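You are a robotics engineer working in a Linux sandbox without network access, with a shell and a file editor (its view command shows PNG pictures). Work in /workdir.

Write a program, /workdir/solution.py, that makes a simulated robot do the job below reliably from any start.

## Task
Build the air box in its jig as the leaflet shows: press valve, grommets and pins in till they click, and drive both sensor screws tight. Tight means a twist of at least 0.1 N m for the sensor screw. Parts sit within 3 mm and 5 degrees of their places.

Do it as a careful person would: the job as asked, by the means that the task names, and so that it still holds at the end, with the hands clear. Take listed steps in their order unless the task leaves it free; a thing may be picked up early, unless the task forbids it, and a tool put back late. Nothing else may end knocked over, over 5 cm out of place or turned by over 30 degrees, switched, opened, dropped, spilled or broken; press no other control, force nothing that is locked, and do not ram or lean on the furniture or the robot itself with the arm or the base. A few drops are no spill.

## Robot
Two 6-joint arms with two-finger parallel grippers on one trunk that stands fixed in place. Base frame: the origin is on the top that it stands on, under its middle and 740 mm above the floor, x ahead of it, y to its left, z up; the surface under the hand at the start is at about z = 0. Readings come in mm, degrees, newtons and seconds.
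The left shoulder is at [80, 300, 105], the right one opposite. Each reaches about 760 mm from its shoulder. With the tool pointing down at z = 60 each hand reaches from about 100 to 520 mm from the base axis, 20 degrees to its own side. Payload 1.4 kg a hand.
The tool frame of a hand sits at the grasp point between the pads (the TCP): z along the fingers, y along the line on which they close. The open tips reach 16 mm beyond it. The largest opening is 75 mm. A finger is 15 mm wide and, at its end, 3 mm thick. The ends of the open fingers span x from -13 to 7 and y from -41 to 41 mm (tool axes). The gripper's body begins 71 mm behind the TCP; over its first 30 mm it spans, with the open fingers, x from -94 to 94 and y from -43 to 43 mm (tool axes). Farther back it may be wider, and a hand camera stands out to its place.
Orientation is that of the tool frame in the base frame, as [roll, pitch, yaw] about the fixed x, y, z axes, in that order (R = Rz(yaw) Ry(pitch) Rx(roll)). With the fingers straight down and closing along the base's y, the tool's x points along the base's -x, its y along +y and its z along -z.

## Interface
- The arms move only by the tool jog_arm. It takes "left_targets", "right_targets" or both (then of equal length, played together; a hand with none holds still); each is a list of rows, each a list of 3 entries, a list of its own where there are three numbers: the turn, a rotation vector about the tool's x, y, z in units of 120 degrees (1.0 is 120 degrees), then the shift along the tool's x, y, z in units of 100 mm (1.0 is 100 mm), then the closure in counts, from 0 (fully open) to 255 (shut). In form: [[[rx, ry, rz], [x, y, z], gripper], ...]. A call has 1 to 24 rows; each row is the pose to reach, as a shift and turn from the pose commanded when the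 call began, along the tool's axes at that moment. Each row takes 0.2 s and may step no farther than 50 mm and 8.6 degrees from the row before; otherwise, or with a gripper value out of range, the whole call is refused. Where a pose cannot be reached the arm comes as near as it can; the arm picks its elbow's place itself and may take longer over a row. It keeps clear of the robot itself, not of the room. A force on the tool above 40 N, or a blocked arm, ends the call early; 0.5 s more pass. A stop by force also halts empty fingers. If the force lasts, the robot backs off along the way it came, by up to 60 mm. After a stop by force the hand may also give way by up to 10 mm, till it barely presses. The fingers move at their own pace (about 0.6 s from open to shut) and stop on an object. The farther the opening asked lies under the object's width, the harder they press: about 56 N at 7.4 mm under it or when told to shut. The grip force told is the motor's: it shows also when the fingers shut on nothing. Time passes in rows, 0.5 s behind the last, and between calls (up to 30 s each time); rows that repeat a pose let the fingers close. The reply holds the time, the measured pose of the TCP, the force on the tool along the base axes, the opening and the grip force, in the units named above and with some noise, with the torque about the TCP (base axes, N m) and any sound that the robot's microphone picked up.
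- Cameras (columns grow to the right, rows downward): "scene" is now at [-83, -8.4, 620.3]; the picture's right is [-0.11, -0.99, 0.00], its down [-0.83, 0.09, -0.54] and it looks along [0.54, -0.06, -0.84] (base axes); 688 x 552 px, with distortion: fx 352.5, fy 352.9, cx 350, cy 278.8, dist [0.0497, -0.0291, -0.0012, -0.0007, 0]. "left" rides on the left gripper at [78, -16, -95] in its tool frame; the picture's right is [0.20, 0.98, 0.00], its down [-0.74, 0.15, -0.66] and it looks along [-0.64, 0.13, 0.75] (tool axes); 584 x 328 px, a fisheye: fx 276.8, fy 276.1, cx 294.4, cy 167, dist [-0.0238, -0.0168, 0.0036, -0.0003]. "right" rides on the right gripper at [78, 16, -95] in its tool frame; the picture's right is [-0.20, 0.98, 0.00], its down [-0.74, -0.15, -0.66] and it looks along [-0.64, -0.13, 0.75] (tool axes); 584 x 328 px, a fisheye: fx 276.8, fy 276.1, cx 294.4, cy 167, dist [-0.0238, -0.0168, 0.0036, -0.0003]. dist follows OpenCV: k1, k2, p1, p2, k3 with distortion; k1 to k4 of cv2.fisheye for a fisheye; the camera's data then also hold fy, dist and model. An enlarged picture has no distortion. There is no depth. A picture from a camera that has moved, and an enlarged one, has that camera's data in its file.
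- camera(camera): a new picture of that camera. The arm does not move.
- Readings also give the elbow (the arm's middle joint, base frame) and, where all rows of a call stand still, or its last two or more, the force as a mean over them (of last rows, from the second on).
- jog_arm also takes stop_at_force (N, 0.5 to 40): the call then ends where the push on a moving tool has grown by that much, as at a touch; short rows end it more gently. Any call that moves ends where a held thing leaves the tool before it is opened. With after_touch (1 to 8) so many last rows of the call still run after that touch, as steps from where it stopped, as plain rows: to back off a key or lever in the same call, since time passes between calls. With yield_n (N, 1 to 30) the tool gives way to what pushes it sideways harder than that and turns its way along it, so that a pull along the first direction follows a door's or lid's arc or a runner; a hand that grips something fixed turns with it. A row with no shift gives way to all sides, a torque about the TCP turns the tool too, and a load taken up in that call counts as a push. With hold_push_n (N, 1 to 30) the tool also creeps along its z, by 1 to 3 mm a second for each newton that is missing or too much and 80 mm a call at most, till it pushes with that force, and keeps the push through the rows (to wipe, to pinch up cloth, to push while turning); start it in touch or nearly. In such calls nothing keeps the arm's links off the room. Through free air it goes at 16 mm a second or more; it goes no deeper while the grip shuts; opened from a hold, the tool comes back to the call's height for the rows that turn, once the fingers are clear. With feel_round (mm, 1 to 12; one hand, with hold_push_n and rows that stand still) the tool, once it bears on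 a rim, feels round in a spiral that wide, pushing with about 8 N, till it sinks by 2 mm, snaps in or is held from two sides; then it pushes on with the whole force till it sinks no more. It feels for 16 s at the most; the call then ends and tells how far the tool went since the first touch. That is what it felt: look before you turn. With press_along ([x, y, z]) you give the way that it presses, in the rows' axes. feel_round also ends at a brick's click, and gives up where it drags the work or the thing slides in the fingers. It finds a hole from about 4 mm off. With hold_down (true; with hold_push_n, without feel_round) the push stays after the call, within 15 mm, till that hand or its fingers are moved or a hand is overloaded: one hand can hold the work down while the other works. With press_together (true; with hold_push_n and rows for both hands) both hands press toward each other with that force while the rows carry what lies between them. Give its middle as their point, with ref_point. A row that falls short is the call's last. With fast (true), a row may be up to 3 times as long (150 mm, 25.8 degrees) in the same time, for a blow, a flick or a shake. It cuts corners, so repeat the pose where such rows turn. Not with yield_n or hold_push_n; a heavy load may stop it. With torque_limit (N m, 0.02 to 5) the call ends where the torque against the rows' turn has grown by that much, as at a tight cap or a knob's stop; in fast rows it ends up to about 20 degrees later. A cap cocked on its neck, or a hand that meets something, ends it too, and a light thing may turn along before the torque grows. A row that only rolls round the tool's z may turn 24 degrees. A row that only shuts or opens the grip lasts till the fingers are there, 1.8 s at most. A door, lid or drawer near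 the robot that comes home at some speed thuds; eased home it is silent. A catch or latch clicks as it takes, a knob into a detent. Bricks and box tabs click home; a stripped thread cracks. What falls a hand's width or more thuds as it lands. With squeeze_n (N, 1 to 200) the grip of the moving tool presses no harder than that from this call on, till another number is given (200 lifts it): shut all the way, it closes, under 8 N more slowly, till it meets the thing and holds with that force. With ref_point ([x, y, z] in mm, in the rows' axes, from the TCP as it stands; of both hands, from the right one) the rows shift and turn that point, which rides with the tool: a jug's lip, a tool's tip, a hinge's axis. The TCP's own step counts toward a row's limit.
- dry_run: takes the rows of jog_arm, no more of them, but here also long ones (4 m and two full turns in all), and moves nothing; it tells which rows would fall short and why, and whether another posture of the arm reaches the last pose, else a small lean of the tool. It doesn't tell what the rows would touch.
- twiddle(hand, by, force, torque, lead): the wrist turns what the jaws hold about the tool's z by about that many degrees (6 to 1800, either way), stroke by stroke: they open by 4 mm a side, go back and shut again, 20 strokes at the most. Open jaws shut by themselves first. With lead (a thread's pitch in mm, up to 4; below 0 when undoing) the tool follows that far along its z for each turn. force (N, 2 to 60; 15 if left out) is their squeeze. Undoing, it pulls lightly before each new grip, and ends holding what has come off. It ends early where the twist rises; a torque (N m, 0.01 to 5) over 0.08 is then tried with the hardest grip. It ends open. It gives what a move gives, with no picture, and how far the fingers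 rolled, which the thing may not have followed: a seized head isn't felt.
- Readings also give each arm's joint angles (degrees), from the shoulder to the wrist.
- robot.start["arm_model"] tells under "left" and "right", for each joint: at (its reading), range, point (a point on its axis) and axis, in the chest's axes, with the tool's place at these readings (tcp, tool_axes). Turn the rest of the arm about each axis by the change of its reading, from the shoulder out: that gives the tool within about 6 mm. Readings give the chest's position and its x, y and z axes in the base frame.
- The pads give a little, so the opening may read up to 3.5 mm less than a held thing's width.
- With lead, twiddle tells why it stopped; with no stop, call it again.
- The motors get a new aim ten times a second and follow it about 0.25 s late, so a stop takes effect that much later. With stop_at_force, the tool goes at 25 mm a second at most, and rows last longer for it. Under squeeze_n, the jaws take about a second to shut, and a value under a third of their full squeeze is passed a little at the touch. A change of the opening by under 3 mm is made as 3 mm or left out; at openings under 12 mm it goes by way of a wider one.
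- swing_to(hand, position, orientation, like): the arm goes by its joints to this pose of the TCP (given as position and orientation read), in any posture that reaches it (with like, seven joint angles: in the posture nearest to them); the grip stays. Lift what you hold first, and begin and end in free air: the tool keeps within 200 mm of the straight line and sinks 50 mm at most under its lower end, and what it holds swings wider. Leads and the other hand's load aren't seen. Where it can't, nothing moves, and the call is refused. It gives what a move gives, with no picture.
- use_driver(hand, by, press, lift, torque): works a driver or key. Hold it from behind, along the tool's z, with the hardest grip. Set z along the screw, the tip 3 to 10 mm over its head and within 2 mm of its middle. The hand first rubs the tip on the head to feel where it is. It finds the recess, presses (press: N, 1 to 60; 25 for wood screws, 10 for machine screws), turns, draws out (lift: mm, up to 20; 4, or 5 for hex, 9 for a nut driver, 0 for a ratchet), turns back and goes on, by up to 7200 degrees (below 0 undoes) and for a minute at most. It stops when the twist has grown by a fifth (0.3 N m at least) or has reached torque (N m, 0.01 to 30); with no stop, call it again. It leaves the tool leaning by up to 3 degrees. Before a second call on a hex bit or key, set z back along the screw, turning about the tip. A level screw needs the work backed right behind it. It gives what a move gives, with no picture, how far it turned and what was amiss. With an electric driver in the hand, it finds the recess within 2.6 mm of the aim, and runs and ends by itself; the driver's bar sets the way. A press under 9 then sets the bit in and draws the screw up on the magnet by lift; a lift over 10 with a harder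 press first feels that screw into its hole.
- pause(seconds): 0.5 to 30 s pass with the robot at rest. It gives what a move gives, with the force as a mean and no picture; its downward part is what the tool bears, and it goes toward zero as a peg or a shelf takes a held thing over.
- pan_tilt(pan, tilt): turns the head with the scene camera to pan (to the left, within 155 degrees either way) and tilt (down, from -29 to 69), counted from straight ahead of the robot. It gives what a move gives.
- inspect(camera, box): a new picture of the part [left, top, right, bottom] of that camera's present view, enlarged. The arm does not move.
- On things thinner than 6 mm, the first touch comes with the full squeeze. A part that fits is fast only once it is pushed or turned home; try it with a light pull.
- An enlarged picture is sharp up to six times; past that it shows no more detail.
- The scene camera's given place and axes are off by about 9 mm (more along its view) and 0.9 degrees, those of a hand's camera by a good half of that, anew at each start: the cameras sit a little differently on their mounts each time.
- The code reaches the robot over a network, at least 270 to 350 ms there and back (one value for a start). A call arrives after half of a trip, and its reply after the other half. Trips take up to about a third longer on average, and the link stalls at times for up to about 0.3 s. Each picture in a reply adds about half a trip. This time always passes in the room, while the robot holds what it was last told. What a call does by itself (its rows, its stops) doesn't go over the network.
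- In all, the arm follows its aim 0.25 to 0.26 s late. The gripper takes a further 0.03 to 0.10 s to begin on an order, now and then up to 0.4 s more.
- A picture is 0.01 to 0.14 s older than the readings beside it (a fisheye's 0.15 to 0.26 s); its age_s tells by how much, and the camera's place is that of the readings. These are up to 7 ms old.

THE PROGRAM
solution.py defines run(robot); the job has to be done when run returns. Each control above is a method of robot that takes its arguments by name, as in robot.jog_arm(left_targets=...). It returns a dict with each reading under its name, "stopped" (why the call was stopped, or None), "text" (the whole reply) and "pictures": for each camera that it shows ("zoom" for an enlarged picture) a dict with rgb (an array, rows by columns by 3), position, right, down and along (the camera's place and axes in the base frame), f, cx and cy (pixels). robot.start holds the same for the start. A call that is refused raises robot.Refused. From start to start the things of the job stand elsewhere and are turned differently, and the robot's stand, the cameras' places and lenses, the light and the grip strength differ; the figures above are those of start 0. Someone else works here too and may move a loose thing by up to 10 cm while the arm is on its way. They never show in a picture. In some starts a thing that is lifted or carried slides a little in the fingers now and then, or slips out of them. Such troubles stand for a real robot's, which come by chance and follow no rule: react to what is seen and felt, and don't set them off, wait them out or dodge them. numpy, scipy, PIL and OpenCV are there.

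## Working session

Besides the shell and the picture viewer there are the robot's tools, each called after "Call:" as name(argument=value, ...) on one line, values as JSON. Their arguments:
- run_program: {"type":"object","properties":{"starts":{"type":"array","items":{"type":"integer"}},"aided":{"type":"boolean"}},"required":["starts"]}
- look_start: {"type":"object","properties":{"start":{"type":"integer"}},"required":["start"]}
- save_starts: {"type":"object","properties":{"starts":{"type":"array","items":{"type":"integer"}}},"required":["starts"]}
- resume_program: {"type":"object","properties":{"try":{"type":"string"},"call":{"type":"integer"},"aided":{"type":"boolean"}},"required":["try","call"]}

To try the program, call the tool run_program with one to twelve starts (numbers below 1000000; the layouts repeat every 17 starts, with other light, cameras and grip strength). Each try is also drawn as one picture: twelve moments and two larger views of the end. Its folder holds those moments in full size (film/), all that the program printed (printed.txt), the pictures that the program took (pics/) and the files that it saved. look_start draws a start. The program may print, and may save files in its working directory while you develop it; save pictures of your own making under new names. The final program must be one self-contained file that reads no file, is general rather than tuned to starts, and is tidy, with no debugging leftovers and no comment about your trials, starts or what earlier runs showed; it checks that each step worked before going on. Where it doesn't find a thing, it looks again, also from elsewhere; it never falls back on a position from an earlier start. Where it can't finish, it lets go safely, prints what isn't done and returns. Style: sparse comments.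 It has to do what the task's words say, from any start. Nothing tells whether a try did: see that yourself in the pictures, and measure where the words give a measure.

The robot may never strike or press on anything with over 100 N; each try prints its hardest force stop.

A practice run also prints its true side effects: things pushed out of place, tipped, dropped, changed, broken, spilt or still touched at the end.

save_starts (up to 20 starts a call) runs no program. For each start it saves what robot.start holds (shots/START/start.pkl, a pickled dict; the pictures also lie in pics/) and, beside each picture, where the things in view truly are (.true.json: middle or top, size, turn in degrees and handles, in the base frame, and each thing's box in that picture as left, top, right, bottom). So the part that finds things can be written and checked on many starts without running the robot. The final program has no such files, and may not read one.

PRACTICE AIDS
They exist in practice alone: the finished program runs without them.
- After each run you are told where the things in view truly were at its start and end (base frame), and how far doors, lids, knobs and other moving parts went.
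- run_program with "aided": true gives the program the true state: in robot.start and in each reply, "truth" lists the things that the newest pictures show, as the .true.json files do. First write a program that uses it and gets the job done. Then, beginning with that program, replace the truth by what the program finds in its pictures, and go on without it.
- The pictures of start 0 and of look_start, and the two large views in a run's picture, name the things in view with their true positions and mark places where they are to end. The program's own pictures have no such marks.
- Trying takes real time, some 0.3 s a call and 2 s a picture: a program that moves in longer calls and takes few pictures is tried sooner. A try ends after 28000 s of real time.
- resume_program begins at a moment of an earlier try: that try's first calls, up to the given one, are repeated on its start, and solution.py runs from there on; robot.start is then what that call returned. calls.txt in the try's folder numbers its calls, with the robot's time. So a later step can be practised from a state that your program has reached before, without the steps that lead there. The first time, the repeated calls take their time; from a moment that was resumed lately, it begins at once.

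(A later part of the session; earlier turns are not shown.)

```bash
cd /workdir; ls; ls src dev; wc -l src/*.py
```

```text
dev
lg.sh
mont.py
mos
pics
runs
shots
solution.py
src
start0
tr.py
dev:
__pycache__
aid.py
ba.pkl
ba.py
ba2.py
ba3.py
base.py
data.py
ed.py
eng.py
f1.py
f2.py
f3.py
fa.sh
fake.py
fing.py
fing2.py
init.pkl
kin.pkl
kin0.py
kin1.py
kin2.py
lay.py
mm.py
p1.py
p2.py
par.json
pl.py
pm.py
rec.py
rect.py
reinit.py
show.py
show2.py
sol_seq.py
sol_x1.py
sol_x2.py
sol_x3.py
sol_x4.py
sol_x5.py
stk.py
t1.py
t2.py
t3.py
t4.py
t5.py

src:
a_geom.py
b_shape.py
c_models.py
d_vision.py
e_arm.py
f_plan.py
g_find.py
h_hands.py
i_job.py
  100 src/a_geom.py
  145 src/b_shape.py
  167 src/c_models.py
  238 src/d_vision.py
  333 src/e_arm.py
  290 src/f_plan.py
  289 src/g_find.py
  290 src/h_hands.py
   47 src/i_job.py
 1899 total
```

```bash
cd /workdir; cat src/a_geom.py src/b_shape.py src/c_models.py
```

```text
"""Builds the compact air box in its jig with two arms. Lengths are in mm, angles in degrees."""
import itertools
import math
import re

import cv2
import numpy as np
from scipy.spatial import ConvexHull
from scipy.spatial.transform import Rotation

# ---------------------------------------------------------------- geometry

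DEG = math.pi / 180
UP = np.array([0., 0., 1.])
norm = np.linalg.norm


def rot(vector):
    return cv2.Rodrigues(np.asarray(vector, float) * DEG)[0]


def rotvec(R):
    return Rotation.from_matrix(R[:3, :3]).as_rotvec() / DEG


def rx(a):
    c, s = math.cos(a * DEG), math.sin(a * DEG)
    return np.array([[1, 0, 0], [0, c, -s], [0, s, c]])


def ry(a):
    c, s = math.cos(a * DEG), math.sin(a * DEG)
    return np.array([[c, 0, s], [0, 1, 0], [-s, 0, c]])


def rz(a):
    c, s = math.cos(a * DEG), math.sin(a * DEG)
    return np.array([[c, -s, 0], [s, c, 0], [0, 0, 1]])


def pose(p=(0, 0, 0), R=None):
    T = np.eye(4)
    T[:3, 3] = p
    if R is not None:
        T[:3, :3] = R
    return T


def inv(T):
    return pose(-T[:3, :3].T @ T[:3, 3], T[:3, :3].T)


def apply(T, points):
    return np.asarray(points, float) @ T[:3, :3].T + T[:3, 3]


def unit(v):
    return v / (norm(v, axis=-1, keepdims=True) + 1e-12)


def wrap(a):
    return (a + 180) % 360 - 180


def shifted(T, v):
    return pose(T[:3, 3] + v, T[:3, :3])


def raised(T, height):
    return shifted(T, height * UP)


def nudged(T, d):
    """T shifted by d[:3] and turned about its own origin by d[3:], in the outer axes."""
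    return pose(T[:3, 3] + d[:3], rot(d[3:]) @ T[:3, :3])


def between(A, B):
    """The nudge that takes A to B."""
    return np.r_[B[:3, 3] - A[:3, 3], rotvec(B[:3, :3] @ A[:3, :3].T)]


def angle(u, v):
    return math.acos(np.clip(unit(u) @ unit(v), -1, 1)) / DEG


def turn_onto(u, v):
    return rot(unit(np.cross(u, v)) * angle(u, v))


def heading(v):
    return math.atan2(v[1], v[0]) / DEG


def spread(sigmas, R=np.eye(3)):
    """Covariance of a nudge from its deviations along and about the axes R."""
    B = np.kron(np.eye(2), R[:3, :3])
    return B @ np.diag(np.square(np.asarray(sigmas, float))) @ B.T


# ---------------------------------------------------------------- shapes


def outline(x0, x1, y0, y1, z, radius=0., pieces=4):
    if not radius:
        return np.array([[x1, y1, z], [x0, y1, z], [x0, y0, z], [x1, y0, z]], float)
    corners = outline(x0 + radius, x1 - radius, y0 + radius, y1 - radius, z)
    turns = (np.arange(4)[:, None] + np.linspace(0, 1, pieces + 1)) * math.pi / 2
    arcs = np.stack([np.cos(turns), np.sin(turns), 0 * turns], -1)
    return (corners[:, None] + radius * arcs).reshape(-1, 3)


class Shape:
    """Edges to be matched in pictures, and convex solids that hide things and must not be hit."""
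    FACES = 14

    def __init__(self, step=1.5):
        self.step = step
        self.points, self.tangents, self.cones, self.planes, self.corners = [], [], [], [], []

    def count(self, length):
        return max(1, round(length / self.step))

    def edge(self, a, b):
        a, b = np.array(a, float), np.array(b, float)
        n = self.count(norm(b - a))
        self.points.append(a + np.outer((np.arange(n) + .5) / n, b - a))
        self.tangents.append(np.tile(unit(b - a), (n, 1)))

    def loop(self, points):
        for a, b in zip(points, np.roll(points, -1, 0)):
            self.edge(a, b)

    def ring(self, centre, radius, R=np.eye(3)):
        n = max(16, self.count(2 * math.pi * radius))
        t = np.arange(n) * 2 * math.pi / n
        self.points.append(centre + radius * np.c_[np.cos(t), np.sin(t), 0 * t] @ R.T)
        self.tangents.append(np.c_[-np.sin(t), np.cos(t), 0 * t] @ R.T)

    def solid(self, low, high):
        """The convex solid between two polygons with matching corners."""
        corners = np.vstack([low, high])
        normals = [np.cross(p[1] - p[0], p[2] - p[0]) for p in (low, high)]
        normals += list(np.cross(np.roll(high, -1, 0) - low, high - np.roll(low, -1, 0)))
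        normals = unit(np.array(normals))
        normals *= np.sign(np.sum(normals * (np.vstack([low[0], high[0], low]) - corners.mean(0)), 1))[:, None]
        planes = np.c_[normals, (corners @ normals.T).max(0)]
        self.planes.append(planes[np.arange(self.FACES) % len(planes)])
        self.corners.append(corners)

    def prism(self, low, high):
        self.solid(low, high)
        self.loop(low)
        self.loop(high)
        for a, b in zip(low, high):
            self.edge(a, b)

    def block(self, x0, x1, y0, y1, z0, z1, radius=0.):
        self.solid(outline(x0, x1, y0, y1, z0, radius, 1), outline(x0, x1, y0, y1, z1, radius, 1))

    def box(self, x0, x1, y0, y1, z0, z1, radius=0.):
        if not radius:
            return self.prism(outline(x0, x1, y0, y1, z0), outline(x0, x1, y0, y1, z1))
        self.block(x0, x1, y0, y1, z0, z1, radius)
        for z in (z0, z1):
            self.loop(outline(x0, x1, y0, y1, z, radius))

    def lathe(self, centre, profile, R=np.eye(3), rings=None):
        """A round body from (radius, height) pairs; rings lists those of them that show as edges."""
        at = [np.array(centre, float) + R[:, 2] * z for _, z in profile]
        t = np.arange(12) * math.pi / 6
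        circle = np.c_[np.cos(t), np.sin(t), 0 * t] @ R.T
        for i, (r, z) in enumerate(profile):
            if rings is None or i in rings:
                self.ring(at[i], r, R)
            if i and abs(z - profile[i - 1][1]) > 1e-6:
                r0, length = profile[i - 1][0], z - profile[i - 1][1]
                self.solid(at[i - 1] + r0 * circle, at[i] + r * circle)
                n = self.count(abs(length))
                for s in (np.arange(n) + .5) / n:
                    self.cones.append([*(at[i - 1] + s * (at[i] - at[i - 1])), *R[:, 2],
                                       r0 + s * (r - r0), (r - r0) / length])

    def done(self):
        self.points = np.vstack(self.points or [np.zeros((0, 3))])
        self.tangents = np.vstack(self.tangents or [np.zeros((0, 3))])
        self.cones = np.array(self.cones).reshape(-1, 8)
        self.planes = np.array(self.planes, np.float32)
        self.balls = np.array([[*c.mean(0), norm(c - c.mean(0), axis=1).max()] for c in self.corners])
        self.solids, self.corners = self.corners, np.vstack(self.corners)
        self.middle = (self.corners.min(0) + self.corners.max(0)) / 2
        self.radius = norm(self.corners - self.middle, axis=1).max()
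        return self

    def edges(self, eye):
        """Points and tangents of all edges, with the outlines of round bodies as seen from eye."""
        centre, axis, r, slope = np.split(self.cones, [3, 6, 7], 1)
        along = np.sum((eye - centre) * axis, 1, keepdims=True)
        across = eye - centre - along * axis
        c = np.clip((r + slope * along) / (norm(across, axis=1, keepdims=True) + 1e-9), -1, 1)
        u = unit(across)
        rays = [c * u + side * np.sqrt(1 - c * c) * np.cross(axis, u) for side in (1, -1)]
        return (np.vstack([self.points] + [centre + r * w for w in rays]),
                np.vstack([self.tangents] + [unit(axis + slope * w) for w in rays]))

    def hides(self, eye, points, inset=.12):
        rays = (points - eye).astype(np.float32)
        to = self.balls[:, :3] - eye
        t = np.clip(rays @ to.T / np.sum(rays * rays, 1)[:, None], 0, 1)
        i, j = np.nonzero(norm(t[..., None] * rays[:, None] - to, axis=2) < self.balls[:, 3])
        planes = self.planes[j]
        rate = np.einsum('nkc,nc->nk', planes[..., :3], rays[i])
        t = (planes[..., 3] - inset - planes[..., :3] @ eye.astype(np.float32)) / np.where(rate == 0, 1e-9, rate)
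        enter = np.where(rate < 0, t, 0).max(1, initial=0)
        leave = np.where(rate >= 0, t, 1).min(1, initial=1)
        hidden = np.zeros(len(points), bool)
        hidden[i[enter < leave]] = True
        return hidden

    def distance(self, points, beyond=40.):
        """How far each point is outside the solids, up to beyond; below zero inside."""
        out = np.full(len(points), beyond)
        i, j = np.nonzero(norm(points[:, None] - self.balls[:, :3], axis=2) < self.balls[:, 3] + beyond)
        planes = self.planes[j]
        gaps = np.einsum('nkc,nc->nk', planes[..., :3], points[i]) - planes[..., 3]
        np.minimum.at(out, i, gaps.max(1, initial=-1e9))
        return out


class Thing:
    """A shape at a pose; cov is how far that pose may be off."""

    def __init__(self, shape, T=None, kind=None):
        self.shape, self.T, self.kind = shape, T, kind
        self.cov = self.relief = None

    @property
    def middle(self):
        return apply(self.T, self.shape.middle)

    def overlaps(self, other):
        core = (self.shape.points + self.shape.middle) / 2
        return other.shape.distance(apply(inv(other.T) @ self.T, core)).min() < 0


# ---------------------------------------------------------------- the parts

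PLATES, LARGE = ('jig', 'rack', 'stand'), ('housing', 'filter', 'cover')
SMALL = ('sensor', 'grommet', 'valve', 'pin', 'screw')
COUNTS = dict(housing=1, filter=1, cover=1, sensor=1, grommet=3, valve=1, pin=4, screw=2)
EARS = [(-124, 0), (124, 38), (124, -38)]
LUGS = list(itertools.product((-60, 60), (-80, 80)))
BOSS = (-40, -14.6)
SCREW_HOLES = [(-53, 0), (-5, 0)]
SOCKET = (-32, 0)
RACK_HOLES = {'grommet': [(-90, 26), (-28, 26), (34, 26)], 'valve': [(90, 26)],
              'pin': [(x, -30) for x in (-75, -25, 25, 75)]}
STAND_HOLES = {'sensor': [(-55, 30)], 'screw': [(-70, -32), (-25, -32)]}
BORES = {'grommet': 10.3, 'valve': 7.3, 'pin': 4.3, 'sensor': 7.3, 'screw': 2.7}


def plate(x, y, top, inset, bolt, holes=()):
    s = Shape(2)
    s.box(-x, x, -y, y, 0, top)
    for a, b in itertools.product((-1, 1), repeat=2):
        s.ring((a * (x - inset), b * (y - inset), top), bolt)
    for kind in holes:
        for hole in holes[kind]:
            s.ring((*hole, top), BORES[kind])
    return s


def jig_shape():
    s = plate(148.6, 88.6, 12, 8.6, 4)
    section = np.array([[0, 12], [12, 12], [12, 28], [4, 28], [0, 23]])
    blocks = [(turn, 61, x, 17) for turn in (0, 180) for x in (-53, 53)] + [(90, 91, 0, 18), (270, 91, 0, 18)]
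    for turn, out, x, half in blocks:
        s.prism(*[np.c_[np.full(5, x + end), section + [out, 0]] @ rz(turn).T for end in (-half, half)])
    for ear in EARS:
        s.lathe((*ear, 0), [(13, 12), (13, 54)])
    return s


def stand_shape():
    s = plate(100, 55, 18, 7, 3, STAND_HOLES)
    s.lathe((60, 0, 0), [(11, 18), (11, 60)])
    s.block(38, 82, -22, 22, 60, 118, 12)  # the screwdriver's handle
    return s


def housing_shape():
    s = Shape(2)
    for x, y, z, r in ((98, 67.6, 69.5, 10), (98, 67.6, 51, 10), (95, 64, 69.5, 9), (95, 64, 55.5, 9),
                       (86, 56, 55.5, 6), (86, 56, 4.4, 6), (89.5, 61, 0, 10)):
        s.loop(outline(-x, x, -y, y, z, r))
    for xi, yi, x, y, low, high in ((95, 64, 98, 67.6, 51, 69.5), (86, 56, 89.5, 61, 0, 55.5), (86, 56, 95, 64, 51, 55.5)):
        for a in (-1, 1):
            s.block(*sorted((a * xi, a * x)), 3 - y, y - 3, low, high)
            s.block(3 - x, x - 3, *sorted((a * yi, a * y)), low, high)
    s.block(-86, 86, -56, 56, 0, 4.4)
    for x, y in EARS:
        s.lathe((x, y, 0), [(17, 43), (17, 55)])
        s.ring((x, y, 55), 10)
        s.block(*sorted((.72 * x, .9 * x)), y - 10, y + 10, 43, 54)
    for lug in LUGS:
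        s.lathe((*lug, 0), [(11, 58), (11, 70)])
        s.ring((*lug, 70), 4.9)
    s.lathe((*BOSS, 0), [(12, 4.4), (12, 12)])
    s.ring((*BOSS, 12), 7.3)
    s.lathe((0, 0, 29), [(19, 61), (19, 94)], rx(-90))
    s.ring((0, 94, 29), 15.7, rx(-90))
    return s


def filter_shape():
    s = Shape(2)
    s.box(-93, 93, -63, 63, 32, 38, 8.5)
    s.box(-83.5, 83.5, -52.5, 52.5, 0, 32)
    s.box(-25, 25, -6, 6, 38, 57)
    for a in (-1, 1):
        s.loop(outline(-77.4, 77.4, 5 * a, 50 * a, 38))
    return s


def cover_shape():
    s = Shape(2)
    s.box(-98, 98, -68, 68, 7, 11, 12.5)
    s.block(-93, 93, -63, 63, 0, 7, 8)
    s.solid(outline(-93, 93, -63, 63, 11, 8, 1), outline(-74, 74, -44, 44, 39, 8, 1))
    s.loop(outline(-93, 93, -63, 63, 11, 8))
    for lug in LUGS:
        s.lathe((*lug, 0), [(11, 7), (11, 13)])
        s.ring((*lug, 13), 5.1)
    s.box(-63, 5, -18, 18, 39, 65)
    s.block(5, 28, -18, 18, 39, 56)
    s.loop(outline(SOCKET[0] - 7.5, SOCKET[0] + 7.5, -7.2, 7.2, 65))
    for hole in SCREW_HOLES:
        s.ring((*hole, 65), 2.9)
    s.lathe((54, 0, 0), [(22, 39), (22, 79)])
    s.ring((54, 0, 79), 17.6)
    return s


def sensor_shape():
    s = Shape(.8)
    s.box(-29, 35, -11, 11, 0, 3.4)
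    for x, y in SCREW_HOLES:
        s.ring((x - SOCKET[0], y, 3.4), 3.6)
    shoulder, top = outline(-11.6, 11.6, -11, 11, 21.7, 2, 1), outline(-9.6, 9.6, -9, 9, 23.7, .1, 1)
    s.prism(shoulder - [0, 0, 17.3], shoulder)
    s.solid(shoulder, top)
    s.loop(top[::2])
    s.box(-6.1, 6.1, -23.5, -11, 9, 20.6)
    s.box(-6.9, 6.9, -6, 6, -23.7, 0)
    return s


def turned(profile, rings=None, bore=0):
    s = Shape(.8)
    s.lathe((0, 0, 0), profile, rings=rings)
    if bore:
        s.ring((0, 0, profile[-1][1]), bore)
    return s


def pole_shape():
    s = Shape(20)
    s.lathe((0, 0, 0), [(55, 0), (55, 16), (44, 16), (44, 60), (26, 60), (26, 160)])
    return s


def base_shape():
    s = Shape(2)
    for radius, low, high in ((40, 0, 60), (52, 60, 140)):
        s.block(-radius, radius, -radius, radius, low, high, .58 * radius)
    for a in (-1, 1):
        s.edge((35.5 * a, -90, 2), (35.5 * a, -35, 2))
        for y in (-90, -50):
            s.ring((20 * a, y, 2), 2.7)
    s.edge((-25, -100, 2), (25, -100, 2))
    return s


SHAPES = {name: shape.done() for name, shape in dict(
    jig=jig_shape(), rack=plate(115, 55, 18, 7, 3, RACK_HOLES), stand=stand_shape(), pole=pole_shape(), base=base_shape(),
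    housing=housing_shape(), filter=filter_shape(), cover=cover_shape(), sensor=sensor_shape(),
    valve=turned([(5.8, -7.2), (7, -6), (7, 0), (11, 0), (11, 9.6), (9.5, 11)], (0, 2, 3, 4, 5)),
    grommet=turned([(8.6, -11), (10, -9.6), (10, 0), (14.5, 0), (14.5, 10), (9, 10), (9, 11.5)], (0, 3, 4, 6), 3.1),
    pin=turned([(2.6, -16), (4, -14.6), (4, 0), (8, 0), (8, 11.8), (6.8, 13)], (0, 2, 3, 5)),
    screw=turned([(1.9, -14), (2.9, -13), (2.9, 0), (5.4, 0), (5.4, 3), (4.3, 4.1)], (0, 2, 3, 5))).items()}

# ---------------------------------------------------------------- the hand

# Sections of a finger as (z, back, front, thickness), from its tip up.
FINGER = np.array([[15.5, -4, 6.5, 2.8], [12, -7.5, 6.6, 3.3], [-12.3, -29, 7, 7.3], [-39, -55, 10, 16],
                   [-60, -94, 12, 25]])


def fingers_shape(width):
    s = Shape(1)
    for side in (-1, 1):
        def place(points):
            return (np.array(points, float) + [0, width / 2, 0]) * [1, side, 1]

        sections = [place(outline(back, front, 0, thick, z)) for z, back, front, thick in FINGER]
        for low, high in zip(sections, sections[1:]):
            s.solid(low, high)
        for ends in (((6.6, 2.9, 14), (6.7, 7.25, -12.3)), ((6.5, .8, 15), (6.5, 2.2, 15)),
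                     ((5.5, 0, 14.7), (-3.5, 0, 14.2)), ((-6.8, 0, 12.1), (-16.8, 0, 1.5))):
            s.edge(*place(ends))
    s.block(-94, 14, -75, 75, -95, -60)
    return s.done()
```

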